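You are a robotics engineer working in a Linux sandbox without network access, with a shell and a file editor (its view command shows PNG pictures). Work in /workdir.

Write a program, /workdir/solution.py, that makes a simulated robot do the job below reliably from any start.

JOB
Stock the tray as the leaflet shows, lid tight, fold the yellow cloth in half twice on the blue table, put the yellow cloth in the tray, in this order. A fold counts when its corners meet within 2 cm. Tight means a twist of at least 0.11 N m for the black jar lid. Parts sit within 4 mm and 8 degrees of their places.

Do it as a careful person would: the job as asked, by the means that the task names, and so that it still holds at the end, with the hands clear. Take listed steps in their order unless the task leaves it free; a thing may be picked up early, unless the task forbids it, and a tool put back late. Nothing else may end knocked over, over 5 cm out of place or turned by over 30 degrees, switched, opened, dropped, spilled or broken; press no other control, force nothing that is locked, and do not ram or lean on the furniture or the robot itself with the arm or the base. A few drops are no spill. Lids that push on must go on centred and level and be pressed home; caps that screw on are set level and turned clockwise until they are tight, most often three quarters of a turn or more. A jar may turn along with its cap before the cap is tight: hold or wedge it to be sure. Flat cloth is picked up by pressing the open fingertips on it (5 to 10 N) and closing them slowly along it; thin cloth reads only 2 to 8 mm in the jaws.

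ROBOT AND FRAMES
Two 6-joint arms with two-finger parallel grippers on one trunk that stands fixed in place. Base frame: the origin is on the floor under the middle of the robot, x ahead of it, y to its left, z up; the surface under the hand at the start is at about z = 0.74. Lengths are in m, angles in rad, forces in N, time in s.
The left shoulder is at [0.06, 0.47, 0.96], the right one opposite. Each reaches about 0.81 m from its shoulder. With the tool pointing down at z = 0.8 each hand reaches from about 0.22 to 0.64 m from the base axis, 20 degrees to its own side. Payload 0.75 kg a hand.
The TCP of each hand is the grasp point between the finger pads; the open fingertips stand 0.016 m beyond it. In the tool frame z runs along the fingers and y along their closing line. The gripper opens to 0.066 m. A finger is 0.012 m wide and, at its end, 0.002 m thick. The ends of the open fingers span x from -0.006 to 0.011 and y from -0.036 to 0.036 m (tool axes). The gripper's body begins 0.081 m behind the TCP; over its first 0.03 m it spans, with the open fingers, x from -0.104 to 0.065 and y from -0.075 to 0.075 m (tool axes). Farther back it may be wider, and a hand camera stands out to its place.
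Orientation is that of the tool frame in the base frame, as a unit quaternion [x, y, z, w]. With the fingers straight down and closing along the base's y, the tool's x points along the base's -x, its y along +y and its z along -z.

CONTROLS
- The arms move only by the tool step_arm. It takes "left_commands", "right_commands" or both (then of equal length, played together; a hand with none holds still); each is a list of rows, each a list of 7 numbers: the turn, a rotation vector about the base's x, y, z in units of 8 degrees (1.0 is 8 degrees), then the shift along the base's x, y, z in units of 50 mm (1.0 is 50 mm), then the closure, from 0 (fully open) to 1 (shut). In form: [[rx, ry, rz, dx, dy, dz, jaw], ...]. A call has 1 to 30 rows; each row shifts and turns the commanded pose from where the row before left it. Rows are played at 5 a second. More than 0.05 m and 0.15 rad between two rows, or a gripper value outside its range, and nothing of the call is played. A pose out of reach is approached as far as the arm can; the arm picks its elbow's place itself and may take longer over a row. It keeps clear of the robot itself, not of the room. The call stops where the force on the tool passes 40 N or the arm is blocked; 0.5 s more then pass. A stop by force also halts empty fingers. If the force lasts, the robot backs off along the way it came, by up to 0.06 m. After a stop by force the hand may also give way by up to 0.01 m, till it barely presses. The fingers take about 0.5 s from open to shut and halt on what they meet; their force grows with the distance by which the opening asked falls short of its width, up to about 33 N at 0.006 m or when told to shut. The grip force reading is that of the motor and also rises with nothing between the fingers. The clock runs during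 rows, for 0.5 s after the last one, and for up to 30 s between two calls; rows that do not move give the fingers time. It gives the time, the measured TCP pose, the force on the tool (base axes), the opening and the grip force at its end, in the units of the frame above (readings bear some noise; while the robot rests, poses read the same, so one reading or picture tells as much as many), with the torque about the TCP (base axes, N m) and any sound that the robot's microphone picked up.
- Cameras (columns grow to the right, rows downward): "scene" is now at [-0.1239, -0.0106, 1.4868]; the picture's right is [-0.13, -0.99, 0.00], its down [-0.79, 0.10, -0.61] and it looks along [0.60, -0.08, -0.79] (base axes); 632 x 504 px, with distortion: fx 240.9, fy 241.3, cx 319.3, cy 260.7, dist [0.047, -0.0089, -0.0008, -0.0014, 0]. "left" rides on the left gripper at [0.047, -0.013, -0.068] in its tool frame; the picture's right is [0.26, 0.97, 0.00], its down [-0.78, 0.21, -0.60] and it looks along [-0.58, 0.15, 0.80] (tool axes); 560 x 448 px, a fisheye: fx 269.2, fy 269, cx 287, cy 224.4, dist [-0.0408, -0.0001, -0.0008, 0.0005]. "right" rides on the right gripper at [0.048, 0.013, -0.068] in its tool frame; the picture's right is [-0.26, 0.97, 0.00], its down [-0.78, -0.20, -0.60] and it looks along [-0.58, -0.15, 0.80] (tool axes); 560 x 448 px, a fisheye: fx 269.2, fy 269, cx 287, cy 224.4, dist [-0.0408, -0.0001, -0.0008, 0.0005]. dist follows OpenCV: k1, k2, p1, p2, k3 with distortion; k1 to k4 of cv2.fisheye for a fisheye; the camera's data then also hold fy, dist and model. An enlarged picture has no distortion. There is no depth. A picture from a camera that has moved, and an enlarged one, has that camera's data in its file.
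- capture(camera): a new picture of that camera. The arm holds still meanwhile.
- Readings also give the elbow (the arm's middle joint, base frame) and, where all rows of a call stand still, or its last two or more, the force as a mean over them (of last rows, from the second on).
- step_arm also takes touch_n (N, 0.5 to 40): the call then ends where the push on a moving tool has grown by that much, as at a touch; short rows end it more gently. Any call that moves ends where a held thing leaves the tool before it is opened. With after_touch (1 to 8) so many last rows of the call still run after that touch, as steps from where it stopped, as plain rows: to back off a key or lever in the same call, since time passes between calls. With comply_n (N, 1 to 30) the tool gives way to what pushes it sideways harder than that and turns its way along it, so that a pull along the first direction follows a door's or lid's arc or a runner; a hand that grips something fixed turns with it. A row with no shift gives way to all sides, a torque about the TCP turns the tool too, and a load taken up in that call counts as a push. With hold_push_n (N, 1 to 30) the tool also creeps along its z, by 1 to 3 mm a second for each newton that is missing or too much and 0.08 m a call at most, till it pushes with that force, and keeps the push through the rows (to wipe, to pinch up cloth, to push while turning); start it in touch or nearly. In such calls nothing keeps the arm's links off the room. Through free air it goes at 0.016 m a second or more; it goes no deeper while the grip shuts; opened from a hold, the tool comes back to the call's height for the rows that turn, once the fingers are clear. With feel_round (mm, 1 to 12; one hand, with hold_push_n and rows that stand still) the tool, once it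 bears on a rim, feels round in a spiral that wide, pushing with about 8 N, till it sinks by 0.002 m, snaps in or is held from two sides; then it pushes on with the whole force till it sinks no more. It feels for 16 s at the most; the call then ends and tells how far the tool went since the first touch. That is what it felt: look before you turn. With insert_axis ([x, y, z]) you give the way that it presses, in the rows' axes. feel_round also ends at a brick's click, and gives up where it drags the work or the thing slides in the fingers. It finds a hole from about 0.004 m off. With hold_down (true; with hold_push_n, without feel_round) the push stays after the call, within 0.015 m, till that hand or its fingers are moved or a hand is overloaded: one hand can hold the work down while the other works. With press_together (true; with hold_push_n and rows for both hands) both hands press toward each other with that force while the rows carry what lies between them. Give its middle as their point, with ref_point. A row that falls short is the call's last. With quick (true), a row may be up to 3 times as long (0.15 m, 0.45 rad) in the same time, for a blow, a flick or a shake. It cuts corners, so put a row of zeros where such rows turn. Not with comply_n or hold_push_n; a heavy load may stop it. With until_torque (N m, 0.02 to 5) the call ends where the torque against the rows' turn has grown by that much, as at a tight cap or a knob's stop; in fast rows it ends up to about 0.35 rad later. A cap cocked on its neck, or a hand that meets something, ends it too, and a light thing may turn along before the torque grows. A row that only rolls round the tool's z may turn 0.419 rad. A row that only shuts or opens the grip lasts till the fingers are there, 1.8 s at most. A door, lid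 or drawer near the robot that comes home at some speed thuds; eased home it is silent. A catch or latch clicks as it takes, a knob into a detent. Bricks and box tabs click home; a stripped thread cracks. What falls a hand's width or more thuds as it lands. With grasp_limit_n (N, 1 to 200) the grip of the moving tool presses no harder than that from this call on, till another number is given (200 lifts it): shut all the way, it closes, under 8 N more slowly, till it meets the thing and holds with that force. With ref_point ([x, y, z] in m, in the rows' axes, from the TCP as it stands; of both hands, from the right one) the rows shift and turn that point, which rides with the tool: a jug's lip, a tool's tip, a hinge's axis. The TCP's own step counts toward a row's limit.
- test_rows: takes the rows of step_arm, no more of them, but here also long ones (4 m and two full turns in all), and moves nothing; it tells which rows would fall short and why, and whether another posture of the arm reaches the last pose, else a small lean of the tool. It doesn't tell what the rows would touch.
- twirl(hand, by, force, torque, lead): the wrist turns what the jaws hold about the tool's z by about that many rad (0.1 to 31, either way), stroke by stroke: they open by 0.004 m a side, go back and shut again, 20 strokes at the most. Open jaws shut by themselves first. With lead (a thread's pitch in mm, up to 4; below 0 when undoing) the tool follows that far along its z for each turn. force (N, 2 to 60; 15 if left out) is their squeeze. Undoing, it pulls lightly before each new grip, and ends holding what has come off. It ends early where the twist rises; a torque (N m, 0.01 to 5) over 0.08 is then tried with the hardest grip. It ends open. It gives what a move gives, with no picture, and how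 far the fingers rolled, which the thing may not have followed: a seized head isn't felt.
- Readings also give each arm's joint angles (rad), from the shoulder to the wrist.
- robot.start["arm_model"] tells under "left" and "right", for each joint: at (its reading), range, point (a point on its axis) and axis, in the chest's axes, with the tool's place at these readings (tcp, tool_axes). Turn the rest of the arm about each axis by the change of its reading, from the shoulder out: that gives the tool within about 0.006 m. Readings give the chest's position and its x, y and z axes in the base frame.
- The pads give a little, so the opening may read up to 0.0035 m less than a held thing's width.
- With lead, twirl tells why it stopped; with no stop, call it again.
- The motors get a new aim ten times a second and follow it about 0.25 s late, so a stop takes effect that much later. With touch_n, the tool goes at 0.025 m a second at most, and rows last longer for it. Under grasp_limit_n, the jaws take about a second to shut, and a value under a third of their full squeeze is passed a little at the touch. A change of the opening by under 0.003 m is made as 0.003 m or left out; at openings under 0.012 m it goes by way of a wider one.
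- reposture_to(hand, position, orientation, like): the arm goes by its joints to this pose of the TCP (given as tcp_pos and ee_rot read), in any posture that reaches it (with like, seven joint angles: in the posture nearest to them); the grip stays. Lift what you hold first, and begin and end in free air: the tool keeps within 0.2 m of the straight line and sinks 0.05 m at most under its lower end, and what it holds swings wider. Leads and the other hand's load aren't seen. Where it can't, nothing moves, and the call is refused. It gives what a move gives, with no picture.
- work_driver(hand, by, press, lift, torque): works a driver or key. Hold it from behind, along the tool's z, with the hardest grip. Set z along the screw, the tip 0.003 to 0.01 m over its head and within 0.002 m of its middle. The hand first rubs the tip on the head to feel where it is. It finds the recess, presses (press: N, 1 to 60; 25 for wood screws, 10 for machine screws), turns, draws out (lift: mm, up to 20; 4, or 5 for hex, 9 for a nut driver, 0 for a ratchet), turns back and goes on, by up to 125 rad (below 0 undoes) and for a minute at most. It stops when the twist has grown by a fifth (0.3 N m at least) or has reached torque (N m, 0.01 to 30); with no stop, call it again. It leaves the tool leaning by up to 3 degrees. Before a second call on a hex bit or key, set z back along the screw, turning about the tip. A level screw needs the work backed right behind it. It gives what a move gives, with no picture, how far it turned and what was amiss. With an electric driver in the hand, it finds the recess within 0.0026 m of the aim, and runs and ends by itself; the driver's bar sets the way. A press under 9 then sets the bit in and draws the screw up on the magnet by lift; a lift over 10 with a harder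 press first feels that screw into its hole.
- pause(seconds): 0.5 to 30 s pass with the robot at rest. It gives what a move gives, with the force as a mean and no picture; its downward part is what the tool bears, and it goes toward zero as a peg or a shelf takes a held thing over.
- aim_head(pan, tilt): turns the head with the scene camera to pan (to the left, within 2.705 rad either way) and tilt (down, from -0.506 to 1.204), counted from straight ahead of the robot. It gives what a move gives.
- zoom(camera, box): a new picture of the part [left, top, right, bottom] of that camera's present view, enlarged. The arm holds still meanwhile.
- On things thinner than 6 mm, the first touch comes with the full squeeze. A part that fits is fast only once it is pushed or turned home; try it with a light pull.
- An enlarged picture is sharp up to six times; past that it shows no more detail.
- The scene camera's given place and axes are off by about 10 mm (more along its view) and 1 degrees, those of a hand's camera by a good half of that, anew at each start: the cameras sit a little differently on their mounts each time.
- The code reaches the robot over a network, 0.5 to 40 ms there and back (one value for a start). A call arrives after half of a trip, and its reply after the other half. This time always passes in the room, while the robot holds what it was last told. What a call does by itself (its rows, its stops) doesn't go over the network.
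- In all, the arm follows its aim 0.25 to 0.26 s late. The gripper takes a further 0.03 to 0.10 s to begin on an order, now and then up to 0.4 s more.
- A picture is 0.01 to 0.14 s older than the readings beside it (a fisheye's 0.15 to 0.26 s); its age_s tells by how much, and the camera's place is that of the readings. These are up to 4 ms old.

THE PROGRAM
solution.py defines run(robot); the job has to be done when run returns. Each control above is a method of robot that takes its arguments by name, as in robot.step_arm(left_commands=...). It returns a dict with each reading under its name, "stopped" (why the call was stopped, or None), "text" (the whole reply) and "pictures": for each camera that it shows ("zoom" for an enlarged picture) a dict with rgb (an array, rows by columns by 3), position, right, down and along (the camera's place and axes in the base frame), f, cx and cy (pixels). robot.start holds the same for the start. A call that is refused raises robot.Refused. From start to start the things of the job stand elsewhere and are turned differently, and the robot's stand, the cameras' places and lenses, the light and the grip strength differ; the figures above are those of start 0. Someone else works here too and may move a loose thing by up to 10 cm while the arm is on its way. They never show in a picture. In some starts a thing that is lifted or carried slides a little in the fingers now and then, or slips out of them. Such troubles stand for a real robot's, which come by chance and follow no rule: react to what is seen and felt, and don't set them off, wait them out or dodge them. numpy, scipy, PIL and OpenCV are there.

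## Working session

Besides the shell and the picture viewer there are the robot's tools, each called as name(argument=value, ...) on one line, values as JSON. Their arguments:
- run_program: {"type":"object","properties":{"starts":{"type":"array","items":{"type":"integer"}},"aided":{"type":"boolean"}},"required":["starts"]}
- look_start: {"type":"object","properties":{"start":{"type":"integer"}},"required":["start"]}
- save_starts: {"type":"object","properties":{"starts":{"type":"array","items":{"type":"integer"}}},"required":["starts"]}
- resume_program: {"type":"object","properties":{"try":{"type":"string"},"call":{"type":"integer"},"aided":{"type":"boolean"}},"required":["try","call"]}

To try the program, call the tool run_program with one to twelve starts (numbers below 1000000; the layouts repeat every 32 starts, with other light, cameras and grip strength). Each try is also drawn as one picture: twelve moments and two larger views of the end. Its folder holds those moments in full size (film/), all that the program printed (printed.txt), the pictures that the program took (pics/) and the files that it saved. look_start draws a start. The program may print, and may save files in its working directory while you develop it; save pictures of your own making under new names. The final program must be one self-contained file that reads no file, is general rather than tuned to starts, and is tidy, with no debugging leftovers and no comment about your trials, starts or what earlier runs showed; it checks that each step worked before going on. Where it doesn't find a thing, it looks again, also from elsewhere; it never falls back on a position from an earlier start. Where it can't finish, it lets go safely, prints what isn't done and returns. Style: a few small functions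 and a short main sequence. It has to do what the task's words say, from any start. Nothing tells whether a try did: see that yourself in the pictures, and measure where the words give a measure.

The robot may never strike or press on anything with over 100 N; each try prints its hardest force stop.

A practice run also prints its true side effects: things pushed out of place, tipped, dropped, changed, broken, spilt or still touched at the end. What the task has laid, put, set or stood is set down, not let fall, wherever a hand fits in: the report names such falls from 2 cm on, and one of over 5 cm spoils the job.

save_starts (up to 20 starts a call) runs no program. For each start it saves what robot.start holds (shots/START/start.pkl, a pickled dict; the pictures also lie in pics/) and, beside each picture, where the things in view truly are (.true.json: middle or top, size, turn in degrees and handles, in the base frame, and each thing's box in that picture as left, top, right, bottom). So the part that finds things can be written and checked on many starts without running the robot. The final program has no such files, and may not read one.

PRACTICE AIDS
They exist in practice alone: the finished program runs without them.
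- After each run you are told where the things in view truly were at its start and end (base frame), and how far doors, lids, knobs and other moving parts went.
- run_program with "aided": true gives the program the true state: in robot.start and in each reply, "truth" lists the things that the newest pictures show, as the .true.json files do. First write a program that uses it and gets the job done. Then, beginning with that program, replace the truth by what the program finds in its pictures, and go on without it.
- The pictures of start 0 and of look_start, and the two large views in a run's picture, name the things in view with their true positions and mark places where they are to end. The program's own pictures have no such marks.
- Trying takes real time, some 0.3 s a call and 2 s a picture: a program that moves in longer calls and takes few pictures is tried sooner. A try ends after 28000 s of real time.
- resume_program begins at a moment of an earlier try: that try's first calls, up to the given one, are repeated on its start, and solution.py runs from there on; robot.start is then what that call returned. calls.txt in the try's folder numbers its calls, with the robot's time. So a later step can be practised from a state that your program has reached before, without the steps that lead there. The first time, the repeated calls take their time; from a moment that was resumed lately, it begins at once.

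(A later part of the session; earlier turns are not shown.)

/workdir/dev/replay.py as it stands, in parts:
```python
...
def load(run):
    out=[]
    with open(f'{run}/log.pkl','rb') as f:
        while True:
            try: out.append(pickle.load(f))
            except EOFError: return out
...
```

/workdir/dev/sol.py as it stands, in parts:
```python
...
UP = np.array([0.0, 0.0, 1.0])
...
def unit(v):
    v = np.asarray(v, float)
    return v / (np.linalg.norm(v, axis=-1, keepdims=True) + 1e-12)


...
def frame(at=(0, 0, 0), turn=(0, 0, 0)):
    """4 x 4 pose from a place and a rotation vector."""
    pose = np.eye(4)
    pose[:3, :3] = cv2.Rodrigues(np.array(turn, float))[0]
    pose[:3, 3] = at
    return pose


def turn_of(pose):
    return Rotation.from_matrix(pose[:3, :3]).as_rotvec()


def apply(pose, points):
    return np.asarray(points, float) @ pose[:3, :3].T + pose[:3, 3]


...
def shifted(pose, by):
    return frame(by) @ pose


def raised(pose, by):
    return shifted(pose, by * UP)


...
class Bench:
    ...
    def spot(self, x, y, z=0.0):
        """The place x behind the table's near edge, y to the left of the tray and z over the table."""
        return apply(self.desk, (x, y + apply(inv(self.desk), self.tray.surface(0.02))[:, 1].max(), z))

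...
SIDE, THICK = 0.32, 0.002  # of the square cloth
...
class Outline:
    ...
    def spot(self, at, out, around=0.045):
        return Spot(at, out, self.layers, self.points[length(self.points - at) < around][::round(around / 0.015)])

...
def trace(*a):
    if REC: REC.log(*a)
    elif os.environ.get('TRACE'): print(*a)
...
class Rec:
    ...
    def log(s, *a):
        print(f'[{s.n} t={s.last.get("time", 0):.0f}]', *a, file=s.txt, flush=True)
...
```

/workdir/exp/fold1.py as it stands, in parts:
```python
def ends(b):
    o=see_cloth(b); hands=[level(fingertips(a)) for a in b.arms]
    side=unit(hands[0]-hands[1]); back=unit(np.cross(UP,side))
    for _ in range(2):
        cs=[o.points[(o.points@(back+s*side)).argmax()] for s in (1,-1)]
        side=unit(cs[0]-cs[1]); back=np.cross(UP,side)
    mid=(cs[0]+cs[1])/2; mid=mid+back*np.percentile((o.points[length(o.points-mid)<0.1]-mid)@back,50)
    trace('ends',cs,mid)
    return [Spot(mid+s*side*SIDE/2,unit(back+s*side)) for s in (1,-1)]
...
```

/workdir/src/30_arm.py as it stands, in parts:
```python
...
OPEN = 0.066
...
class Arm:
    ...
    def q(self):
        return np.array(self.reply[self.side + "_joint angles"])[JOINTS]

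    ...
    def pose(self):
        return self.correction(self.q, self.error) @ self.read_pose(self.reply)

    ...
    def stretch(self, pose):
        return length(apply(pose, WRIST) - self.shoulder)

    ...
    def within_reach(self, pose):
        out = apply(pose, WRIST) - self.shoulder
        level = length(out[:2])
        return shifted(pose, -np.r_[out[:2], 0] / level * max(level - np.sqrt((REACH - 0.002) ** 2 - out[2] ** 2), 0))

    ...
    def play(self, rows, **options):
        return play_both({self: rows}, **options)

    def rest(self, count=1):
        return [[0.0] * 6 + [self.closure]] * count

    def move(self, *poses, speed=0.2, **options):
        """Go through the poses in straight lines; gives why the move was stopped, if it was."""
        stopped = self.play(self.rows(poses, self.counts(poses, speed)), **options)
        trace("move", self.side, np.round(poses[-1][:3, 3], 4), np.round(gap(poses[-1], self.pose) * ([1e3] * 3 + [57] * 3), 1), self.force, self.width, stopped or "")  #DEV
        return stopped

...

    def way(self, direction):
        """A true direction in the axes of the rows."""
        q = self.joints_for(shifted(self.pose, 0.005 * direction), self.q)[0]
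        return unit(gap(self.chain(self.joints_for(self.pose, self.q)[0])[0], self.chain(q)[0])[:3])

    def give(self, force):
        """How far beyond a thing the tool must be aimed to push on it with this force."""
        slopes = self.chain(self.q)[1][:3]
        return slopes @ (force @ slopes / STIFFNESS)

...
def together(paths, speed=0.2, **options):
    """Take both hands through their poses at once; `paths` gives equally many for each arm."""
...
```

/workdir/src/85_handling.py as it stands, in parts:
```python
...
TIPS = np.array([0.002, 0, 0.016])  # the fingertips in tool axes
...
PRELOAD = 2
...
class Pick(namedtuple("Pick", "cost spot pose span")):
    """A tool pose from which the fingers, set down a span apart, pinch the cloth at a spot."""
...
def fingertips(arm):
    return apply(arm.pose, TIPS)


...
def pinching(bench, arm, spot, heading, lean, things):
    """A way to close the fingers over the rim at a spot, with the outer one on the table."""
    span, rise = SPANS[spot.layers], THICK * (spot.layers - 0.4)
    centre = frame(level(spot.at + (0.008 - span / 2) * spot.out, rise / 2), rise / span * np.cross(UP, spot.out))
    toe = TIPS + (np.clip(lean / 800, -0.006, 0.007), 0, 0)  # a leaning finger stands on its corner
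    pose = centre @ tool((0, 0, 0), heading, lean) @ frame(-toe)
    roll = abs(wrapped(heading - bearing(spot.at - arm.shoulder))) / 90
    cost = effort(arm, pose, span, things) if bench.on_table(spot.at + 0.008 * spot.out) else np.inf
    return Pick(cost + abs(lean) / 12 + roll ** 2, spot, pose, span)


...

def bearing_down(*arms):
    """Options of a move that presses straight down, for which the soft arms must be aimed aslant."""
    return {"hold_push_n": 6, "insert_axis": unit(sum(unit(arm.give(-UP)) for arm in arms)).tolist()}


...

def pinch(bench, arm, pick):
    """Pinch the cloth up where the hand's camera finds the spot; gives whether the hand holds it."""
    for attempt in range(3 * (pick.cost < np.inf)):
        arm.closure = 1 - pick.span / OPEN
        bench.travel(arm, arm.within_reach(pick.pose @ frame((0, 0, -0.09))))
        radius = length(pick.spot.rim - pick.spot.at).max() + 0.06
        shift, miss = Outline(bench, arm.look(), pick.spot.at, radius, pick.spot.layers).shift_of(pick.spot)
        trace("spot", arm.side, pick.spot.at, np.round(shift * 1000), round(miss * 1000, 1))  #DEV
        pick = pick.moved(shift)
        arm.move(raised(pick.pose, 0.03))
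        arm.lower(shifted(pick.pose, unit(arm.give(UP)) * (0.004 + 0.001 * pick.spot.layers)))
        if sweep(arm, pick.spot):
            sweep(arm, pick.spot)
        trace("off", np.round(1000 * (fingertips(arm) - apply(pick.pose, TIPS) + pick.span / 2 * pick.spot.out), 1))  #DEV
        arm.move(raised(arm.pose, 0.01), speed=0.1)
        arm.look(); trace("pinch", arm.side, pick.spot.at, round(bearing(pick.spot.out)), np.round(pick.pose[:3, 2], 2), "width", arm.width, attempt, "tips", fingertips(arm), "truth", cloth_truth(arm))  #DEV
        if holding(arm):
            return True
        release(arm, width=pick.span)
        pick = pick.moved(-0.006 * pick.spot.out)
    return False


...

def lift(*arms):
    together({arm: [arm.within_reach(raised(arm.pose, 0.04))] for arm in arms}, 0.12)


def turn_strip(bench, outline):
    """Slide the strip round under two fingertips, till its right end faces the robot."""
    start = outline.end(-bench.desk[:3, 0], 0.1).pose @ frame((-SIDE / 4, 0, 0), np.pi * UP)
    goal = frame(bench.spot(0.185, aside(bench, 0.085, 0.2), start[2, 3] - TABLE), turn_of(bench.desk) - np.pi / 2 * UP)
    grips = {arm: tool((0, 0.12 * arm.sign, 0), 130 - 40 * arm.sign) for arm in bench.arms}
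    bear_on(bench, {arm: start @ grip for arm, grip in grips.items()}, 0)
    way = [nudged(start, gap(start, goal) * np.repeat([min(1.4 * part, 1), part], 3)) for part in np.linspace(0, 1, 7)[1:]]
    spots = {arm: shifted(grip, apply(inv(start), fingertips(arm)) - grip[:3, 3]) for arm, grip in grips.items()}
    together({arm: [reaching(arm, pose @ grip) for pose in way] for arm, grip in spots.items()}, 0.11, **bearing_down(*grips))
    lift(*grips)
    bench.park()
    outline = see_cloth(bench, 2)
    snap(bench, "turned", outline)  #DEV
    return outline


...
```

resume_program(try="033_start4", call=173, aided=true)

```text
start 4: the program ran to its end; ended at 375 s after 68 calls; force stops 2, the hardest at 40 N; side effects: trial lid on the floor; trial stick on the floor; trial spray on the floor; trial roller broken; picture: runs/036_start4/film.png
truly, at the start (base frame, m): white tester jar middle [0.551, -0.107, 0.766], turned 162.0 degrees; tester spray middle [0.302, 0.171, 0.779], turned -117.0 degrees; orange roll-on middle [0.328, 0.053, 0.775], turned 97.0 degrees; massage stick middle [0.358, -0.083, 0.749], turned -127.0 degrees; black jar lid middle [0.455, 0.05, 0.747], turned 119.0 degrees; yellow cloth middle [0.563, 0.325, 0.756], its own corners [[0.498, 0.278, 0.741], [0.511, 0.428, 0.742], [0.619, 0.298, 0.756], [0.587, 0.2, 0.741]], 31% lying open; blue table top [0.546, 0.018, 0.74], turned 90.0 degrees; tray top [0.416, -0.282, 0.746], turned -90.0 degrees; wooden tray middle [0.45, -0.282, 0.755], turned -90.0 degrees; tray leaflet middle [0.732, -0.202, 0.873], turned -90.0 degrees
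truly, at the end (base frame, m): white tester jar middle [0.113, -0.14, 0.072], turned 122.0 degrees; orange roll-on middle [-8.455, 3.444, -59.965], turned 100.0 degrees; yellow cloth middle [0.412, -0.284, 0.756], its own corners [[0.486, -0.225, 0.777], [0.481, -0.229, 0.78], [0.485, -0.212, 0.778], [0.485, -0.228, 0.777]], 24% lying open; blue table top [0.546, 0.018, 0.74], turned 90.0 degrees; tray top [0.427, -0.339, 0.746], turned -82.0 degrees; spray carton middle [0.346, -0.56, 0.756], turned -6.0 degrees; soap middle [0.461, -0.56, 0.75], turned -6.0 degrees; wooden tray middle [0.461, -0.334, 0.755], turned -82.0 degrees; red coupling middle [0.516, 0.572, 0.748], turned 90.0 degrees; balm tin middle [0.551, -0.565, 0.749], turned -90.0 degrees; gift box inner wall middle [0.446, -0.673, 0.741], turned to -0.0 degrees (shut 90.0, open 0.0); blue coupling middle [0.461, 0.672, 0.748], turned 90.0 degrees; gift box right front ear middle [0.326, -0.726, 0.741], turned to -0.0 degrees (shut 90.0, open 0.0); gift box wall top middle [0.446, -0.7, 0.741], turned to -0.0 degrees (shut 90.0, open 0.0); gift box front wall middle [0.446, -0.727, 0.741], turned to -0.0 degrees (shut 90.0, open 0.0)
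truly, parts that move: gift box inner wall turns from 90 (shut) to 0 (open) degrees: -0 at the start, -0 to -0 on the way, -0 at the end; gift box right front ear turns from 90 (shut) to 0 (open) degrees: -0 at the start, -0 to -0 on the way, -0 at the end; gift box wall top turns from 90 (shut) to 0 (open) degrees: -0 at the start, -0 to -0 on the way, -0 at the end; gift box front wall turns from 90 (shut) to 0 (open) degrees: -0 at the start, -0 to -0 on the way, -0 at the end
```

```bash
cd /workdir; ls -t runs | head -5
```

```text
036_start4
035_start1
034_start0
033_start10
033_start7
```

```bash
cd /workdir; cat dev/lays.py; for r in 034_start0 035_start1 036_start4; do echo == $r; grep -v "\] move\|\] press" runs/$r/log.txt | cut -c1-220; done
```

```text
import sys,glob,re,numpy as np
from numpy import array
np.set_printoptions(precision=0,suppress=True,linewidth=200)
import json,os
TOPS='/workdir/dev/tops.json'; tops=json.load(open(TOPS)) if os.path.exists(TOPS) else {}
only=os.environ.get('ONLY','turned gathered fold2 patted stow1 stow2 end').split()
for run in sys.argv[1:]:
  for d in sorted(glob.glob(f'/workdir/runs/{run}_*'),key=lambda s:(s.split('/')[-1][:3],int(re.search(r'start(\d+)',s).group(1)))):
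    lay=None; strip=False
    for l in open(d+'/log.txt'):
        if '] variant' in l: lay=None; strip=False; var=l.split('variant')[1].strip()
        if '] trouble' in l: print(d.split('/')[-1],l.strip()[:80])
        if strip and ('] sweep' in l): sw=l.split('] ',1)[1].strip()[6:]
        if strip and ('] off' in l) and 'sweep' in only: print('       ',sw,l.split('] ',1)[1].strip())
        m=re.match(r'\[(\d+) t=(\d+)\] snap (\w+) \((\[\[.*?\]\]), ([\d.]+)\)',l)
        if m:
            name,c=m.group(3),np.array(eval(m.group(4)))*1000
            if name=='lay' and not strip: lay=c
            if name=='turned':
                strip=True; key=str(np.round(c[:,:2].mean(0)/3)); 
                if lay is not None: top=[int(k) for k in np.argsort(-lay[:,2])[:2]]; tops[m.group(1)+d.split('start')[1]]=top
                else: top=next((tops[k] for k in (str(int(m.group(1))-j)+re.search(r'start(\d+)',d).group(1) for j in (1,2,3)) if k in tops),None) or [int(k) for k in np.argsort(-c[:,2])[:2]]
                bot=[k for k in range(4) if k not in top]
                nt,ft=sorted(top,key=lambda k:c[k,0]); nb,fb=sorted(bot,key=lambda k:c[k,0]); print(d.split('/')[-1],var); f0=c[ft]-c[fb]
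            if name in only and strip:
                two=max(np.linalg.norm(c[i,:2]-c[j,:2]) for i in range(4) for j in range(4)); three=max(np.linalg.norm(c[i]-c[j]) for i in range(4) for j in range(4))
                print(f'  {m.group(1)} {name:9s} near',c[nt]-c[nb],' far',c[ft]-c[fb],' n-f',(c[nt]+c[nb]-c[ft]-c[fb])/2,*((round(two),round(three)) if two<99 else ()),*re.findall(r'\]\), (0\.\d+)\)',l))
        m=re.match(r'\[(\d+) t=(\d+)\] (laid) (\(.*?\)) \((\[\[.*?\]\]), ([\d.]+)\)(.*)',l)
        if m:
            c=np.array(eval(m.group(5)))*1000
            print(f'  {m.group(1)} laid      near',c[nt]-c[nb],' far',c[ft]-c[fb],'WEDGE',round((c[ft]-c[fb]-f0)[1]),'skew',round((c[nb]-(c[ft]+c[fb])/2)[1]),m.group(7)[-17:])
json.dump(tops,open(TOPS,'w'))
== 034_start0
[198 t=299] variant {'limit': 4000, 'span': 0.049, 'inset': 0.026, 'stow': 0.04, 'e': 0.0}
[200 t=299] snap turned ([[0.275, 0.161, 0.741], [0.584, 0.167, 0.741], [0.587, 0.17, 0.753], [0.287, 0.15, 0.746]], 0.5) [309, 13, 301, 17, 312, 298] []
[200 t=299] strip 0.494 0.159 0.003 -178 [0.2728 0.0822 0.744 ]
[203 t=307] spot left [0.2714 0.1355 0.744 ] [ 3. -3.  0.] 0.8
[210 t=314] sweep left 0.0277 moved [-4.8 -1.6 -0.8] of 24 [-1.6  0.8  4.3] stopped in row 6 (left hand): the force 
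[212 t=320] sweep left 0.0023 moved [ 6.4 -0.8  9.8] of 1 [-7.6  5.1 15. ] 
[212 t=320] off [-19.8  -3.1   9.5]
[215 t=322] pinch left [0.2744 0.1325 0.744 ] -178 [ 0.07  0.   -1.  ] width 0.0023 0 tips [0.2944 0.1376 0.7546] truth ([[0.293, 0.16, 0.765], [0.577, 0.171, 0.741], [0.579, 0.173, 0.751], [0.3, 0.153, 0.767]], 0.48)
[219 t=332] spot right [0.2746 0.0158 0.744 ] [-7. 13.  0.] 1.6
[226 t=340] sweep right 0.0023 moved [26.8 -2.  -0.7] of 24 [-6.3 -7.2 11.3] 
[226 t=340] off [ 1.2 -4.2 -1.8]
[229 t=342] pinch right [0.2676 0.0288 0.744 ] -178 [ 0.06  0.14 -0.99] width 0.0023 0 tips [0.313  0.0264 0.7429] truth ([[0.282, 0.15, 0.76], [0.577, 0.171, 0.741], [0.579, 0.173, 0.751], [0.288, 0.159, 0.767]], 0.45)
[230 t=342] snap gathered ([[0.282, 0.15, 0.76], [0.577, 0.171, 0.741], [0.579, 0.173, 0.751], [0.288, 0.159, 0.767]], 0.45) [296, 10, 292, 13, 298, 290] [('left', array([0.296, 0.134, 0.756]), 0.0023), ('right', array([
[233 t=350] laid (0,) ([[0.496, 0.06, 0.855], [0.274, 0.06, 0.751], [0.275, 0.08, 0.741], [0.5, 0.071, 0.86]], 0.38) [0.0023, 0.0023]
[235 t=350] snap lay ([[0.496, 0.06, 0.855], [0.274, 0.06, 0.751], [0.276, 0.08, 0.741], [0.501, 0.071, 0.86]], 0.38) [245, 22, 255, 13, 249, 252] [('left', array([0.505, 0.046, 0.85 ]), 0.0023), ('right', array([ 0.501,
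[235 t=350] trailing 2 0.157 0.003 180 [-0.235  0.008  0.106] [ 0.2681 -0.0014  0.744 ]
[237 t=354] snap held ([[0.276, 0.067, 0.757], [0.273, 0.059, 0.75], [0.275, 0.08, 0.741], [0.281, 0.069, 0.77]], 0.24) [11, 23, 32, 14, 21, 24] [('left', array([0.286, 0.045, 0.758]), 0.0023), ('right', array([ 0.289, -
[242 t=366] snap fold2 ([[0.27, 0.065, 0.748], [0.272, 0.059, 0.749], [0.275, 0.08, 0.741], [0.273, 0.069, 0.747]], 0.26) [6, 23, 13, 5, 17, 10] []
[245 t=372] spot right [ 0.426 -0.001  0.748] [-4.  2.  0.] 0.1
[251 t=378] sweep right 0.0211 moved [-7.8 -4.3  0.8] of 20 [-4.6 -6.5  8.7] 
[251 t=378] off [10.7 -3.5  0.4]
[254 t=380] pinch right [0.422 0.001 0.748] 0 [-0.18  0.21 -0.96] width 0.004 0 tips [0.3917 0.0025 0.7446] truth ([[0.269, 0.066, 0.745], [0.269, 0.058, 0.75], [0.271, 0.08, 0.741], [0.278, 0.069, 0.744]], 0.23)
[255 t=380] snap stow1 ([[0.269, 0.066, 0.745], [0.269, 0.058, 0.75], [0.271, 0.08, 0.741], [0.278, 0.069, 0.744]], 0.23) [9, 24, 13, 10, 15, 15] [('right', array([0.392, 0.003, 0.745]), 0.004)]
[258 t=390] snap stow2 ([[0.429, 0.013, 0.745], [0.421, 0.012, 0.75], [0.442, 0.017, 0.741], [0.435, 0.006, 0.744]], 0.22) [9, 23, 13, 9, 14, 16] [('right', array([ 0.409, -0.119,  0.775]), 0.0038)]
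[260 t=393] snap stow2 ([[0.485, -0.193, 0.751], [0.474, -0.188, 0.758], [0.495, -0.185, 0.751], [0.485, -0.198, 0.753]], 0.21) [14, 22, 17, 5, 13, 16] [('right', array([ 0.413, -0.302,  0.792]), 0.0038)]
[262 t=394] snap stow2 ([[0.486, -0.213, 0.751], [0.475, -0.208, 0.758], [0.496, -0.206, 0.751], [0.486, -0.219, 0.753]], 0.23) [14, 22, 17, 6, 12, 16] [('right', array([ 0.413, -0.337,  0.759]), 0.0038)]
[265 t=398] snap end ([[0.485, -0.213, 0.75], [0.475, -0.208, 0.758], [0.496, -0.205, 0.75], [0.486, -0.218, 0.752]], 0.26) [14, 23, 17, 5, 14, 16] []
== 035_start1
[185 t=288] variant {'limit': 4000, 'span': 0.049, 'inset': 0.026, 'stow': 0.04, 'e': 0.0}
[187 t=288] snap turned ([[0.276, 0.158, 0.741], [0.285, 0.151, 0.748], [0.59, 0.174, 0.753], [0.591, 0.168, 0.748]], 0.5) [13, 306, 8, 315, 315, 306] []
[187 t=288] strip 0.494 0.158 0.004 -178 [0.2747 0.0794 0.744 ]
[190 t=296] spot left [0.2724 0.1322 0.744 ] [ 2. -3.  0.] 0.8
[197 t=303] sweep left 0.0273 moved [-6.8 -1.6 -0.3] of 24 [-2.2  1.1  5.7] stopped in row 7 (left hand): the force 
[199 t=308] sweep left 0.0023 moved [10.7 -2.6 24.4] of 1 [10.  -8.1 -0.2] stopped in row 12 (left hand): the force
[199 t=308] off [-19.2  -7.6  23.3]
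[202 t=310] pinch left [0.2744 0.1292 0.744 ] -178 [ 0.07  0.   -1.  ] width 0.0023 0 tips [0.295  0.1242 0.7758] truth ([[0.304, 0.155, 0.788], [0.308, 0.144, 0.789], [0.578, 0.181, 0.749], [0.584, 0.171, 0.747]], 0.48)
[206 t=320] spot right [0.2776 0.0136 0.744 ] [-6.  8.  0.] 1.1
[213 t=328] sweep right 0.0307 moved [-3.4  0.5 -0.2] of 24 [0.4 3.6 3.3] stopped in row 5 (right hand): the force
[215 t=334] sweep right 0.0023 moved [ 2.9 -4.1  0.8] of 3 [-7.9 -7.4 10.9] 
[215 t=334] off [-22.8  -3.9   0.1]
[218 t=336] pinch right [0.2716 0.0216 0.744 ] -178 [ 0.06  0.14 -0.99] width 0.0023 0 tips [0.293  0.0214 0.745 ] truth ([[0.283, 0.153, 0.785], [0.29, 0.148, 0.79], [0.561, 0.167, 0.749], [0.568, 0.157, 0.747]], 0.43)
[219 t=336] snap gathered ([[0.283, 0.153, 0.785], [0.29, 0.148, 0.79], [0.561, 0.167, 0.749], [0.568, 0.157, 0.747]], 0.43) [10, 275, 12, 288, 281, 281] [('left', array([0.295, 0.123, 0.778]), 0.0023), ('right', array([
[222 t=344] laid (0,) ([[0.494, 0.071, 0.851], [0.502, 0.067, 0.86], [0.288, 0.048, 0.741], [0.271, 0.021, 0.741]], 0.37) [0.0023, 0.0023]
[224 t=344] snap lay ([[0.494, 0.071, 0.851], [0.501, 0.067, 0.86], [0.288, 0.048, 0.741], [0.271, 0.02, 0.741]], 0.37) [12, 245, 33, 254, 235, 263] [('left', array([0.504, 0.042, 0.848]), 0.0023), ('right', array([ 0.50
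[224 t=344] trailing 2 0.161 0.017 -174 [-0.233 -0.005  0.106] [ 0.2742 -0.0397  0.744 ]
[226 t=348] snap held ([[0.283, 0.045, 0.763], [0.284, 0.035, 0.772], [0.288, 0.049, 0.741], [0.27, 0.02, 0.741]], 0.25) [13, 34, 34, 36, 23, 37] [('left', array([0.288, 0.012, 0.758]), 0.0023), ('right', array([ 0.3  , 
[231 t=359] snap fold2 ([[0.273, 0.041, 0.743], [0.266, 0.032, 0.75], [0.288, 0.049, 0.741], [0.268, 0.021, 0.741]], 0.27) [13, 29, 34, 21, 17, 14] []
[234 t=365] spot right [ 0.426  -0.0365  0.748 ] [-2.  0.  0.] 0.5
[240 t=374] sweep right 0.0035 moved [-21.7 -10.6  -1.7] of 19 [ 7.3  5.5 11.7] 
[240 t=374] off [-5.1 -8.2 -1.3]
[243 t=375] pinch right [ 0.424  -0.0365  0.748 ] 0 [-0.18  0.21 -0.96] width 0.0035 0 tips [ 0.3841 -0.0409  0.7439] truth ([[0.271, 0.045, 0.742], [0.265, 0.034, 0.749], [0.284, 0.051, 0.741], [0.261, 0.025, 0.743]], 0
[244 t=375] snap stow1 ([[0.271, 0.045, 0.742], [0.265, 0.034, 0.749], [0.284, 0.051, 0.741], [0.261, 0.025, 0.743]], 0.25) [14, 27, 35, 22, 14, 12] [('right', array([ 0.384, -0.041,  0.744]), 0.0035)]
[247 t=385] snap stow2 ([[0.457, -0.026, 0.743], [0.445, -0.023, 0.748], [0.465, -0.033, 0.741], [0.434, -0.017, 0.743]], 0.22) [13, 23, 35, 25, 11, 13] [('right', array([ 0.406, -0.155,  0.776]), 0.0032)]
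[249 t=388] snap stow2 ([[0.507, -0.204, 0.749], [0.497, -0.197, 0.759], [0.507, -0.199, 0.747], [0.486, -0.191, 0.77]], 0.19) [16, 16, 32, 32, 5, 17] [('right', array([ 0.415, -0.303,  0.791]), 0.0032)]
[251 t=389] snap stow2 ([[0.505, -0.226, 0.749], [0.495, -0.218, 0.753], [0.505, -0.221, 0.747], [0.483, -0.202, 0.75]], 0.24) [13, 12, 29, 33, 5, 20] [('right', array([ 0.411, -0.339,  0.759]), 0.0032)]
[254 t=394] snap end ([[0.505, -0.226, 0.749], [0.495, -0.218, 0.753], [0.505, -0.221, 0.747], [0.483, -0.202, 0.75]], 0.26) [13, 12, 29, 33, 5, 20] []
== 036_start4
[173 t=270] variant {'limit': 4000, 'span': 0.049, 'inset': 0.026, 'stow': 0.04, 'e': 0.0}
[175 t=270] snap turned ([[0.275, 0.156, 0.741], [0.58, 0.169, 0.741], [0.591, 0.162, 0.758], [0.279, 0.158, 0.747]], 0.51) [305, 21, 312, 7, 317, 301] []
[175 t=270] strip 0.506 0.158 0.004 -178 [0.2672 0.0781 0.744 ]
[178 t=278] spot left [0.2653 0.1312 0.744 ] [ 2. -3.  0.] 0.7
[185 t=285] sweep left 0.0278 moved [-5.8 -1.7 -0.2] of 25 [-1.5  0.8  6.1] stopped in row 7 (left hand): the force 
[187 t=291] sweep left 0.0022 moved [10.  -4.3 28.4] of 1 [ 0.5 -0.4  5.1] stopped in row 11 (left hand): the force
[187 t=291] off [-19.2  -8.7  27.5]
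[190 t=292] pinch left [0.2673 0.1282 0.744 ] -178 [ 0.07  0.   -1.  ] width 0.0022 0 tips [0.2878 0.122  0.7795] truth ([[0.295, 0.154, 0.79], [0.575, 0.17, 0.741], [0.583, 0.164, 0.758], [0.303, 0.152, 0.785]], 0.49)
[194 t=302] spot right [0.2695 0.0121 0.744 ] [-2.  9.  0.] 2.0
[201 t=316] sweep right 0.0071 moved [15.   1.  -0.8] of 24 [-10.6 -10.9  13.7] 
[201 t=316] off [-10.2   0.8  -1. ]
[204 t=318] pinch right [0.2675 0.0211 0.744 ] -178 [ 0.06  0.14 -0.99] width 0.007 0 tips [0.3145 0.0206 0.745 ] truth ([[0.285, 0.154, 0.78], [0.574, 0.167, 0.741], [0.582, 0.161, 0.758], [0.293, 0.152, 0.782]], 0.44)
[205 t=318] snap gathered ([[0.285, 0.154, 0.78], [0.574, 0.167, 0.741], [0.582, 0.161, 0.758], [0.293, 0.152, 0.782]], 0.44) [292, 20, 290, 8, 298, 284] [('left', array([0.288, 0.12 , 0.782]), 0.0022), ('right', array([
[208 t=326] laid (0,) ([[0.514, 0.076, 0.847], [0.269, 0.036, 0.757], [0.262, 0.043, 0.741], [0.518, 0.074, 0.851]], 0.39) [0.0022, 0.007]
[210 t=326] snap lay ([[0.514, 0.076, 0.847], [0.269, 0.036, 0.757], [0.262, 0.043, 0.741], [0.518, 0.074, 0.851]], 0.39) [264, 19, 280, 6, 275, 269] [('left', array([0.502, 0.042, 0.85 ]), 0.0022), ('right', array([ 0.5
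[210 t=326] trailing 2 0.158 0.003 -175 [-0.246 -0.009  0.105] [ 0.257  -0.0374  0.744 ]
[212 t=330] snap held ([[0.265, 0.043, 0.759], [0.267, 0.04, 0.755], [0.264, 0.045, 0.741], [0.272, 0.042, 0.759]], 0.24) [5, 15, 20, 7, 18, 7] [('left', array([0.27 , 0.01 , 0.759]), 0.0022), ('right', array([ 0.279, -0
[217 t=340] snap fold2 ([[0.263, 0.042, 0.759], [0.266, 0.04, 0.754], [0.264, 0.045, 0.741], [0.264, 0.039, 0.761]], 0.26) [6, 14, 21, 4, 18, 7] []
[220 t=346] spot right [ 0.4093 -0.035   0.748 ] [-2. -2.  0.] 0.5
[227 t=356] sweep right 0.0032 moved [-24.   -3.4  -0.1] of 20 [10.5  9.3 10.2] 
[227 t=356] off [-3.9 -2.4  0.1]
[230 t=357] pinch right [ 0.4073 -0.037   0.748 ] 0 [-0.17  0.21 -0.96] width 0.0032 0 tips [ 0.3679 -0.037   0.7452] truth ([[0.253, 0.038, 0.759], [0.256, 0.037, 0.754], [0.254, 0.043, 0.741], [0.255, 0.035, 0.759]], 0
[231 t=357] snap stow1 ([[0.253, 0.038, 0.759], [0.256, 0.037, 0.754], [0.254, 0.043, 0.741], [0.255, 0.035, 0.759]], 0.22) [6, 14, 20, 4, 19, 5] [('right', array([ 0.368, -0.037,  0.745]), 0.0032)]
[234 t=367] snap stow2 ([[0.456, -0.038, 0.758], [0.454, -0.038, 0.755], [0.459, -0.032, 0.741], [0.454, -0.04, 0.758]], 0.2) [4, 16, 19, 3, 18, 4] [('right', array([ 0.404, -0.165,  0.776]), 0.0031)]
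[236 t=369] snap stow2 ([[0.482, -0.182, 0.756], [0.476, -0.179, 0.757], [0.482, -0.18, 0.742], [0.48, -0.181, 0.764]], 0.2) [7, 16, 22, 8, 14, 8] [('right', array([ 0.411, -0.303,  0.79 ]), 0.0031)]
[238 t=370] snap stow2 ([[0.486, -0.225, 0.777], [0.481, -0.229, 0.781], [0.485, -0.212, 0.778], [0.485, -0.228, 0.777]], 0.22) [8, 18, 16, 3, 13, 6] [('right', array([ 0.409, -0.337,  0.759]), 0.0031)]
[241 t=375] snap end ([[0.486, -0.225, 0.777], [0.481, -0.229, 0.78], [0.485, -0.212, 0.778], [0.485, -0.228, 0.777]], 0.24) [7, 18, 16, 3, 13, 5] []
```

```bash
cd /workdir; cat dev/call.py; python3 dev/call.py 034_start0 208 209 210 211 212 | cut -c1-900
```

```text
import sys,pickle
f=open(f'/workdir/runs/{sys.argv[1]}/log.pkl','rb'); want=[int(a) for a in sys.argv[2:]]
while True:
    try: n,name,kw,r=pickle.load(f)
    except EOFError: break
    if n in want: print(n,name,{k:(len(v) if isinstance(v,list) and len(v)>3 else v) for k,v in kw.items()}); print(r['text'][:1100])
208 step_arm {'left_commands': [[0.019465797840756145, -0.02706473594791461, -0.003589622513561603, 0.008761972234144766, 0.02236052914153075, -0.058013297681964726, 0.25757575757575757]]}
time: 311.0
left_tcp_pos: [0.2932, 0.1346, 0.7618]
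left_ee_rot: [0.713, -0.701, 0.022, -0.029]
left_ft_force: [1.2, -1.3, 3.5]
left_ft_torque: [0.15, 0.05, -0.04]
left_grip_width: 0.0488
left_grip_force: 0.1
left_joint angles: [0.995, 0.539, 0.0, 1.887, -0.105, 0.688, 2.663]
left_elbow: [0.1719, 0.298, 1.187]
right_tcp_pos: [0.3012, -0.4491, 1.0637]
right_ee_rot: [0.02, 1.0, 0.011, 0.008]
right_ft_force: [2.2, 0.8, -2.2]
right_ft_torque: [0.0, -0.1, -0.01]
right_grip_width: 0.0
right_grip_force: 25.8
right_joint angles: [0.068, -0.4, 0.0, 1.957, 0.021, 1.566, 0.106]
right_elbow: [-0.0021, -0.4739, 1.2599]
left joints allow a turn about the tool's z of: [5.585, -0.349]
chest position: [-0.0001, 0.0, 0.9599]
chest axes: [[1.0, 0.0, 0.0], [0.0, 1.0, 0.0], [0.0, 0.0, 1.0]]
head pan, tilt: [-0.002, 0.881]
209 step_arm {'hold_push_n': 6, 'insert_axis': [-0.44171715616582086, 0.4984222649419677, -0.7459632697103115], 'left_commands': 5}
time: 312.5
left_tcp_pos: [0.2906, 0.1379, 0.7571]
left_ee_rot: [0.713, -0.7, 0.027, -0.03]
left_ft_force: [1.8, -3.0, 13.7]
left_mean force: [1.42, -2.06, 9.56]
left_ft_torque: [0.17, 0.56, 0.04]
left_grip_width: 0.0488
left_grip_force: 0.6
left_joint angles: [0.998, 0.538, 0.0, 1.913, -0.115, 0.654, 2.677]
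left_elbow: [0.171, 0.2978, 1.1869]
right_tcp_pos: [0.3012, -0.4492, 1.0639]
right_ee_rot: [0.02, 1.0, 0.011, 0.009]
right_ft_force: [1.7, 0.9, -1.5]
right_mean force: [2.0, 0.59, -1.43]
right_ft_torque: [0.03, -0.09, -0.02]
right_grip_width: 0.0
right_grip_force: 26.0
right_joint angles: [0.068, -0.4, 0.0, 1.957, 0.021, 1.566, 0.106]
right_elbow: [-0.0021, -0.4739, 1.2599]
left joints allow a turn about the tool's z of: [5.76, -0.349]
chest position: [-0.0002, 0.0, 0.9599]
chest axes: [[1.0, 0.0, 0.0002], [0.0, 1.0, 0.0], [-0.0002, 0.0, 1.0]]
head pan, tilt: [-0.002, 0.881]
210 step_arm {'hold_push_n': 6, 'insert_axis': [-0.4452781314469557, 0.5131049930865241, -0.7337919676057962], 'left_commands': 13}
time: 314.2
left_tcp_pos: [0.2858, 0.136, 0.7564]
left_ee_rot: [-0.692, 0.72, -0.026, 0.041]
left_ft_force: [-1.6, 0.8, 4.3]
left_ft_torque: [-0.14, 0.09, -0.08]
left_grip_width: 0.0277
left_grip_force: 1.7
left_joint angles: [1.021, 0.539, 0.0, 1.911, -0.148, 0.661, 2.667]
left_elbow: [0.1671, 0.295, 1.1869]
right_tcp_pos: [0.3012, -0.4492, 1.064]
right_ee_rot: [0.02, 1.0, 0.011, 0.009]
right_ft_force: [-1.2, 0.4, -0.2]
right_ft_torque: [0.04, -0.15, 0.03]
right_grip_width: 0.0
right_grip_force: 25.5
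right_joint angles: [0.068, -0.4, 0.0, 1.957, 0.021, 1.567, 0.106]
right_elbow: [-0.0021, -0.4739, 1.2599]
left joints allow a turn about the tool's z of: [5.585, -0.349]
chest position: [-0.0002, 0.0, 0.9599]
chest axes: [[1.0, 0.0, 0.0001], [0.0, 1.0, 0.0], [-0.0001, 0.0, 1.0]]
head pan, tilt: [-0.002, 0.881]
stops so far: 1, the hardest at 40 N
stopped in row 6 (left hand): the force on the tool passed its limit at 40 N (the readings are from after the stop); the commanded pose is now the measured one
211 step_arm {'hold_push_n': 6, 'insert_axis': [-0.4556760710553417, 0.5027096911535968, -0.734603488070825], 'left_commands': 5}
time: 316.8
left_tcp_pos: [0.2881, 0.1361, 0.7572]
left_ee_rot: [-0.695, 0.717, -0.037, 0.038]
left_ft_force: [2.1, -2.8, 12.7]
left_mean force: [2.48, -2.56, 12.28]
left_ft_torque: [0.13, 0.1, 0.07]
left_grip_width: 0.0026
left_grip_force: 33.0
left_joint angles: [1.016, 0.532, 0.0, 1.927, -0.152, 0.634, 2.676]
left_elbow: [0.167, 0.297, 1.188]
right_tcp_pos: [0.3012, -0.4492, 1.064]
right_ee_rot: [0.02, 1.0, 0.011, 0.009]
right_ft_force: [-0.1, 0.9, -1.4]
right_mean force: [-1.21, 0.06, -0.78]
right_ft_torque: [0.04, -0.14, 0.01]
right_grip_width: 0.0
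right_grip_force: 25.4
right_joint angles: [0.068, -0.4, 0.0, 1.957, 0.021, 1.567, 0.106]
right_elbow: [-0.0021, -0.4739, 1.2599]
left joints allow a turn about the tool's z of: [5.76, -0.349]
chest position: [-0.0002, 0.0, 0.9599]
chest axes: [[1.0, 0.0, 0.0002], [0.0, 1.0, 0.0], [-0.0002, 0.0, 1.0]]
head pan, tilt: [-0.002, 0.881]
stops so far: 1, the hardest at 40 N
212 step_arm {'hold_push_n': 6, 'insert_axis': [-0.4544145937216783, 0.5153511599271916, -0.7265814193691306], 'left_commands': 13}
time: 320.1
left_tcp_pos: [0.3074, 0.1372, 0.758]
left_ee_rot: [-0.621, 0.637, 0.321, -0.325]
left_ft_force: [-7.6, 5.1, 15.0]
left_mean force: [-8.93, 5.77, 15.55]
left_ft_torque: [0.18, -1.44, 0.2]
left_grip_width: 0.0023
left_grip_force: 32.7
left_joint angles: [0.684, 1.052, 0.0, 1.173, 0.541, 1.717, 2.077]
left_elbow: [0.2849, 0.2871, 1.057]
right_tcp_pos: [0.3012, -0.4492, 1.064]
right_ee_rot: [0.02, 1.0, 0.011, 0.008]
right_ft_force: [0.1, -0.5, -1.1]
right_mean force: [-0.85, -0.04, -0.96]
right_ft_torque: [0.07, -0.12, 0.02]
right_grip_width: 0.0
right_grip_force: 25.6
right_joint angles: [0.068, -0.4, 0.0, 1.957, 0.021, 1.567, 0.106]
right_elbow: [-0.0021, -0.4739, 1.2599]
left joints allow a turn about the tool's z of: [5.061, -0.873]
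chest position: [-0.0003, 0.0, 0.9599]
chest axes: [[1.0, 0.0, 0.0002], [0.0, 1.0, 0.0], [-0.0002, 0.0, 1.0]]
head pan, tilt: [-0.002, 0.881]
stops so far: 1, the hardest at 40 N
```

```bash
cd /workdir; cat > dev/traymove.py <<'E'
import sys,pickle,glob,numpy as np
for run in sys.argv[1:]:
  for d in sorted(glob.glob(f'/workdir/runs/{run}*')):
    f=open(d+'/log.pkl','rb'); last=None; out=[]
    while True:
        try: n,name,kw,q=pickle.load(f)
        except EOFError: break
        for t in q.get('truth') or []:
            if t['name']=='wooden tray':
                p=np.round(t['middle'],3)
                if last is None or np.abs(p-last).max()>0.002: out.append((n,round(q.get('time',0)),p[:2].tolist(),t.get('turn')))
                last=p
    if len(out)>1: print(d.split('/')[-1],out)
E
python3 dev/traymove.py 031 032 033 034 035 036
```

```text
Traceback (most recent call last):
  File "/workdir/dev/traymove.py", line 10, in <module>
    p=np.round(t['middle'],3)
               ~^^^^^^^^^^
KeyError: 'middle'
```

```bash
cd /workdir; python3 dev/call.py 034_start0 251 | grep -v "^left\|^chest\|^head" | cut -c1-400; python3 - <<'E'
import pickle
f=open('/workdir/runs/034_start0/log.pkl','rb')
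while True:
    try: n,name,kw,r=pickle.load(f)
    except EOFError: break
    if n==251: print(r['text'][-500:])
    if r.get('truth') and n<201: print([t for t in r['truth'] if t['name']=='wooden tray'])
E
```

```text
251 step_arm {'hold_push_n': 6, 'insert_axis': [0.05020339704782952, -0.5535963632258494, -0.8312705248870379], 'right_commands': 13}
time: 378.3
right_tcp_pos: [0.4093, 0.0063, 0.7646]
right_ee_rot: [-0.658, 0.719, 0.22, -0.037]
right_ft_force: [-4.6, -6.5, 8.7]
right_ft_torque: [0.03, -0.28, 0.05]
right_grip_width: 0.0211
right_grip_force: 1.0
right_joint angles: [0.791, 1.21, 0.0, 0.581, 0.452, 1.422, -0.775]
right_elbow: [0.2719, -0.2548, 1.0099]
right hand out of reach, approached as far as the arm can: row 6 (row 6: joint 2 at its end (1 is at the shoulder); short by 0.0 m and 0.017 rad)
right joints allow a turn about the tool's z of: [3.665, -2.269]
stops so far: 1, the hardest at 40 N
[{'name': 'wooden tray', 'centre': [0.45, -0.282, 0.755], 'size': [0.24, 0.308, 0.03], 'yaw': -90.0, 'tilt': 0, 'foot_top_z': [0.74, 0.77]}]
[{'name': 'wooden tray', 'centre': [0.45, -0.282, 0.755], 'size': [0.24, 0.308, 0.03], 'yaw': -90.0, 'tilt': 0, 'foot_top_z': [0.74, 0.77]}]
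[{'name': 'wooden tray', 'centre': [0.45, -0.282, 0.755], 'size': [0.24, 0.308, 0.03], 'yaw': -90.0, 'tilt': 0, 'foot_top_z': [0.74, 0.77]}]

right_joint angles: [0.791, 1.21, 0.0, 0.581, 0.452, 1.422, -0.775]
right_elbow: [0.2719, -0.2548, 1.0099]
right hand out of reach, approached as far as the arm can: row 6 (row 6: joint 2 at its end (1 is at the shoulder); short by 0.0 m and 0.017 rad)
right joints allow a turn about the tool's z of: [3.665, -2.269]
chest position: [-0.0001, 0.0001, 0.9599]
chest axes: [[1.0, 0.0, 0.0], [0.0, 1.0, -0.0001], [0.0, 0.0001, 1.0]]
head pan, tilt: [-0.002, 0.881]
stops so far: 1, the hardest at 40 N
```

```bash
cd /workdir; sed -i "s/t\['middle'\]/t['centre']/; s/t.get('turn')/t.get('yaw')/" dev/traymove.py; python3 dev/traymove.py 028 029 030 031 032 033 034 035 036 | cut -c1-260
```

```text
031_start11 [(0, 0, [0.45, -0.282], -90.0), (479, 720, [0.45, -0.285], -89.0)]
035_start1 [(0, 288, [0.45, -0.282], -90.0), (248, 388, [0.454, -0.304], -87.0)]
036_start4 [(0, 270, [0.45, -0.282], -90.0), (233, 367, [0.45, -0.284], -89.0), (235, 369, [0.461, -0.334], -82.0)]
```

```bash
cd /workdir; python3 - <<'E'
import re
p='src/85_handling.py'; s=open(p).read()
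old=s[s.index('def bearing_down'):s.index('def pinch(bench')]
new='''def bearing_down(*arms, sliding=None):
    """Options of a move that presses straight down: the soft arms are aimed aslant, but not along a way of sliding."""
    aslant = sum(unit(arm.give(-UP)) for arm in arms)
    return {"hold_push_n": 6, "insert_axis": unit(aslant if sliding is None else aslant - sliding * (sliding @ aslant)).tolist()}


def sweep(arm, spot):
    """Bear down on the open fingertips and close them, while the inner one keeps its place and the outer one the table."""
    arm.play(arm.rest(5), **bearing_down(arm))
    start, span, arm.drive[1] = arm.pose, arm.width, 1
    inward, rise = np.array([0, -np.sign(start[:3, 1] @ spot.out), 0]) / 2, THICK * (spot.layers - 0.4)
    pivot = frame(apply(start, TIPS + span * inward) + arm.give(-PRELOAD * spot.out))
    widths = np.linspace(span, 0, 10)
    rolls = [rise * (1 / max(width, 0.018) - 1 / max(span, 0.018)) * np.cross(UP, spot.out) for width in widths]
    poses = [pivot @ frame(turn=roll) @ frame(turn=turn_of(start)) @ frame(-TIPS - width * inward) for width, roll in zip(widths, rolls)]
    rows, arm.closure = arm.rows(poses + poses[-1:], [1] * 11), 1.0
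    rows = [row[:6] + [float(1 - width / OPEN)] for row, width in zip(rows, [span, *widths])]
    stopped = arm.play(rows + arm.rest(2), **bearing_down(arm, sliding=spot.out))
    trace("sweep", arm.side, arm.width, "moved", np.round(1000 * (fingertips(arm) - apply(start, TIPS)), 1), "of", round(500 * span), arm.force, (stopped or "")[:40])  #DEV
    if arm.width > 0.012:
        arm.closure = 1 - arm.width / OPEN


'''
s=s.replace(old,new)
s=s.replace('''        if sweep(arm, pick.spot):
            sweep(arm, pick.spot)
''','''        for _ in range(2):
            if arm.closure < 1:
                sweep(arm, pick.spot)
''')
s=s.replace('''        arm.move(raised(arm.pose, 0.01), speed=0.1)
''','''        arm.rise(0.008)
''')
s=s.replace('''    return Pick(cost + abs(lean) / 12 + roll ** 2, spot, pose, span)''','''    return Pick(cost + abs(lean) / 12 + roll ** 2 + max(arm.stretch(pose) - 0.57, 0) * 100, spot, pose, span)''')
s=s.replace('''0.11, **bearing_down(*grips))''','''0.11, **bearing_down(*grips, sliding=np.eye(3)[0]))''')
s=s.replace('''def lift(*arms):
    together({arm: [arm.within_reach(raised(arm.pose, 0.04))] for arm in arms}, 0.12)''','''def lift(*arms):
    together({arm: [arm.within_reach(raised(arm.pose, 0.05))] for arm in arms}, 0.12)''')
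open(p,'w').write(s)
p='src/30_arm.py'; s=open(p).read()
s=s.replace('''    def way(self, direction):''','''    def rise(self, height):
        """Come up off what the hand bears on: at first the arm only unbends."""
        start, back = self.pose, unit(self.give(UP))
        for _ in range(4):
            if self.pose[2, 3] < start[2, 3] + 0.001:
                self.move(shifted(self.pose, 0.009 * back), speed=0.1)
        self.move(raised(start, height), speed=0.1)

    def way(self, direction):''')
open(p,'w').write(s)
E
python3 build.py exp/fold3.py 032_start0:198 032_start1:185 032_start2:235 032_start4:212 032_start14:203 032_start19:195 033_start4:173 033_start6:205 033_start9:216
```

```text
(no output)
```

resume_program(try="032_start0", call=198, aided=true)

```text
start 0: the program ran to its end; ended at 402 s after 71 calls; force stops 0; side effects: trial jar on the floor; trial lid on the floor; trial stick on the floor; trial spray on the floor; trial roller on the floor; picture: runs/037_start0/film.png
truly, at the start (base frame, m): white tester jar middle [0.428, 0.024, 0.766], turned -115.0 degrees; tester spray middle [0.358, 0.119, 0.779], turned 15.0 degrees; orange roll-on middle [0.615, 0.052, 0.775], turned -66.0 degrees; massage stick middle [0.475, -0.083, 0.749], turned -88.0 degrees; black jar lid middle [0.501, 0.01, 0.747], turned -99.0 degrees; yellow cloth middle [0.541, 0.269, 0.758], its own corners [[0.503, 0.198, 0.741], [0.442, 0.336, 0.742], [0.588, 0.251, 0.767], [0.619, 0.146, 0.741]], 29% lying open; blue table top [0.546, 0.018, 0.74], turned 90.0 degrees; tray top [0.416, -0.282, 0.746], turned -90.0 degrees; wooden tray middle [0.45, -0.282, 0.755], turned -90.0 degrees; red coupling middle [0.516, 0.572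, 0.748], turned 90.0 degrees
truly, at the end (base frame, m): yellow cloth middle [0.423, -0.276, 0.75], its own corners [[0.494, -0.197, 0.757], [0.496, -0.203, 0.756], [0.5, -0.202, 0.747], [0.497, -0.211, 0.754]], 25% lying open; blue table top [0.546, 0.018, 0.74], turned 90.0 degrees; tray top [0.416, -0.284, 0.746], turned -90.0 degrees; spray carton middle [0.346, -0.56, 0.756], turned -6.0 degrees; soap middle [0.461, -0.56, 0.75], turned -6.0 degrees; wooden tray middle [0.45, -0.284, 0.755], turned -90.0 degrees; red coupling middle [0.516, 0.572, 0.748], turned 90.0 degrees; blue coupling middle [0.461, 0.672, 0.748], turned 90.0 degrees; balm tin middle [0.551, -0.565, 0.749], turned -90.0 degrees; gift box inner wall middle [0.446, -0.673, 0.741], turned to -0.0 degrees (shut 90.0, open 0.0); gift box right front ear middle [0.325, -0.726, 0.741], turned to -0.0 degrees (shut 90.0, open 0.0); gift box wall top middle [0.446, -0.7, 0.741], turned to -0.0 degrees (shut 90.0, open 0.0)
truly, parts that move: gift box inner wall turns from 90 (shut) to 0 (open) degrees: -0 at the start, -0 to -0 on the way, -0 at the end; gift box right front ear turns from 90 (shut) to 0 (open) degrees: -0 at the start, -0 to -0 on the way, -0 at the end; gift box wall top turns from 90 (shut) to 0 (open) degrees: -0 at the start, -0 to -0 on the way, -0 at the end; gift box front wall turns from 90 (shut) to 0 (open) degrees: -0 at the start, -0 to -0 on the way, -0 at the end; gift box left front ear turns from 90 (shut) to 0 (open) degrees: -0 at the start, -0 to -0 on the way, -0 at the end
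```

resume_program(try="032_start1", call=185, aided=true)

```text
start 1: the program ran to its end; ended at 395 s after 71 calls; force stops 0; side effects: trial jar on the floor; trial lid on the floor; trial stick on the floor; trial spray on the floor; trial roller broken; picture: runs/038_start1/film.png
truly, at the start (base frame, m): white tester jar middle [0.428, 0.22, 0.766], turned 163.0 degrees; tester spray middle [0.39, 0.119, 0.779], turned -48.0 degrees; orange roll-on middle [0.472, 0.031, 0.775], turned -25.0 degrees; massage stick middle [0.454, -0.083, 0.749], turned -62.0 degrees; black jar lid middle [0.347, 0.009, 0.747], turned 91.0 degrees; yellow cloth middle [0.548, 0.353, 0.757], its own corners [[0.504, 0.285, 0.741], [0.478, 0.408, 0.769], [0.589, 0.332, 0.768], [0.615, 0.229, 0.742]], 28% lying open; blue table top [0.546, 0.018, 0.74], turned 90.0 degrees; tray top [0.416, -0.282, 0.746], turned -90.0 degrees; wooden tray middle [0.45, -0.282, 0.755], turned -90.0 degrees
truly, at the end (base frame, m): white tester jar middle [0.55, 0.439, 0.022], turned 159.0 degrees; black jar lid middle [0.217, 0.168, 0.01], turned 140.0 degrees; yellow cloth middle [0.413, -0.275, 0.75], its own corners [[0.487, -0.198, 0.752], [0.482, -0.207, 0.755], [0.493, -0.202, 0.747], [0.487, -0.199, 0.75]], 25% lying open; blue table top [0.546, 0.018, 0.74], turned 90.0 degrees; tray top [0.416, -0.282, 0.746], turned -90.0 degrees; spray carton middle [0.346, -0.56, 0.756], turned -6.0 degrees; soap middle [0.461, -0.56, 0.75], turned -6.0 degrees; wooden tray middle [0.45, -0.282, 0.755], turned -90.0 degrees; red coupling middle [0.516, 0.572, 0.748], turned 90.0 degrees; balm tin middle [0.551, -0.565, 0.749], turned -90.0 degrees; gift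 box inner wall middle [0.446, -0.673, 0.741], turned to -0.0 degrees (shut 90.0, open 0.0); blue coupling middle [0.461, 0.672, 0.748], turned 90.0 degrees; gift box right front ear middle [0.326, -0.726, 0.741], turned to -0.0 degrees (shut 90.0, open 0.0); gift box wall top middle [0.446, -0.7, 0.741], turned to -0.0 degrees (shut 90.0, open 0.0); gift box front wall middle [0.446, -0.727, 0.741], turned to -0.0 degrees (shut 90.0, open 0.0)
truly, parts that move: gift box inner wall turns from 90 (shut) to 0 (open) degrees: -0 at the start, -0 to -0 on the way, -0 at the end; gift box right front ear turns from 90 (shut) to 0 (open) degrees: -0 at the start, -0 to -0 on the way, -0 at the end; gift box wall top turns from 90 (shut) to 0 (open) degrees: -0 at the start, -0 to -0 on the way, -0 at the end; gift box front wall turns from 90 (shut) to 0 (open) degrees: -0 at the start, -0 to -0 on the way, -0 at the end; gift box left front ear turns from 90 (shut) to 0 (open) degrees: -0 at the start, -0 to -0 on the way, -0 at the end
```

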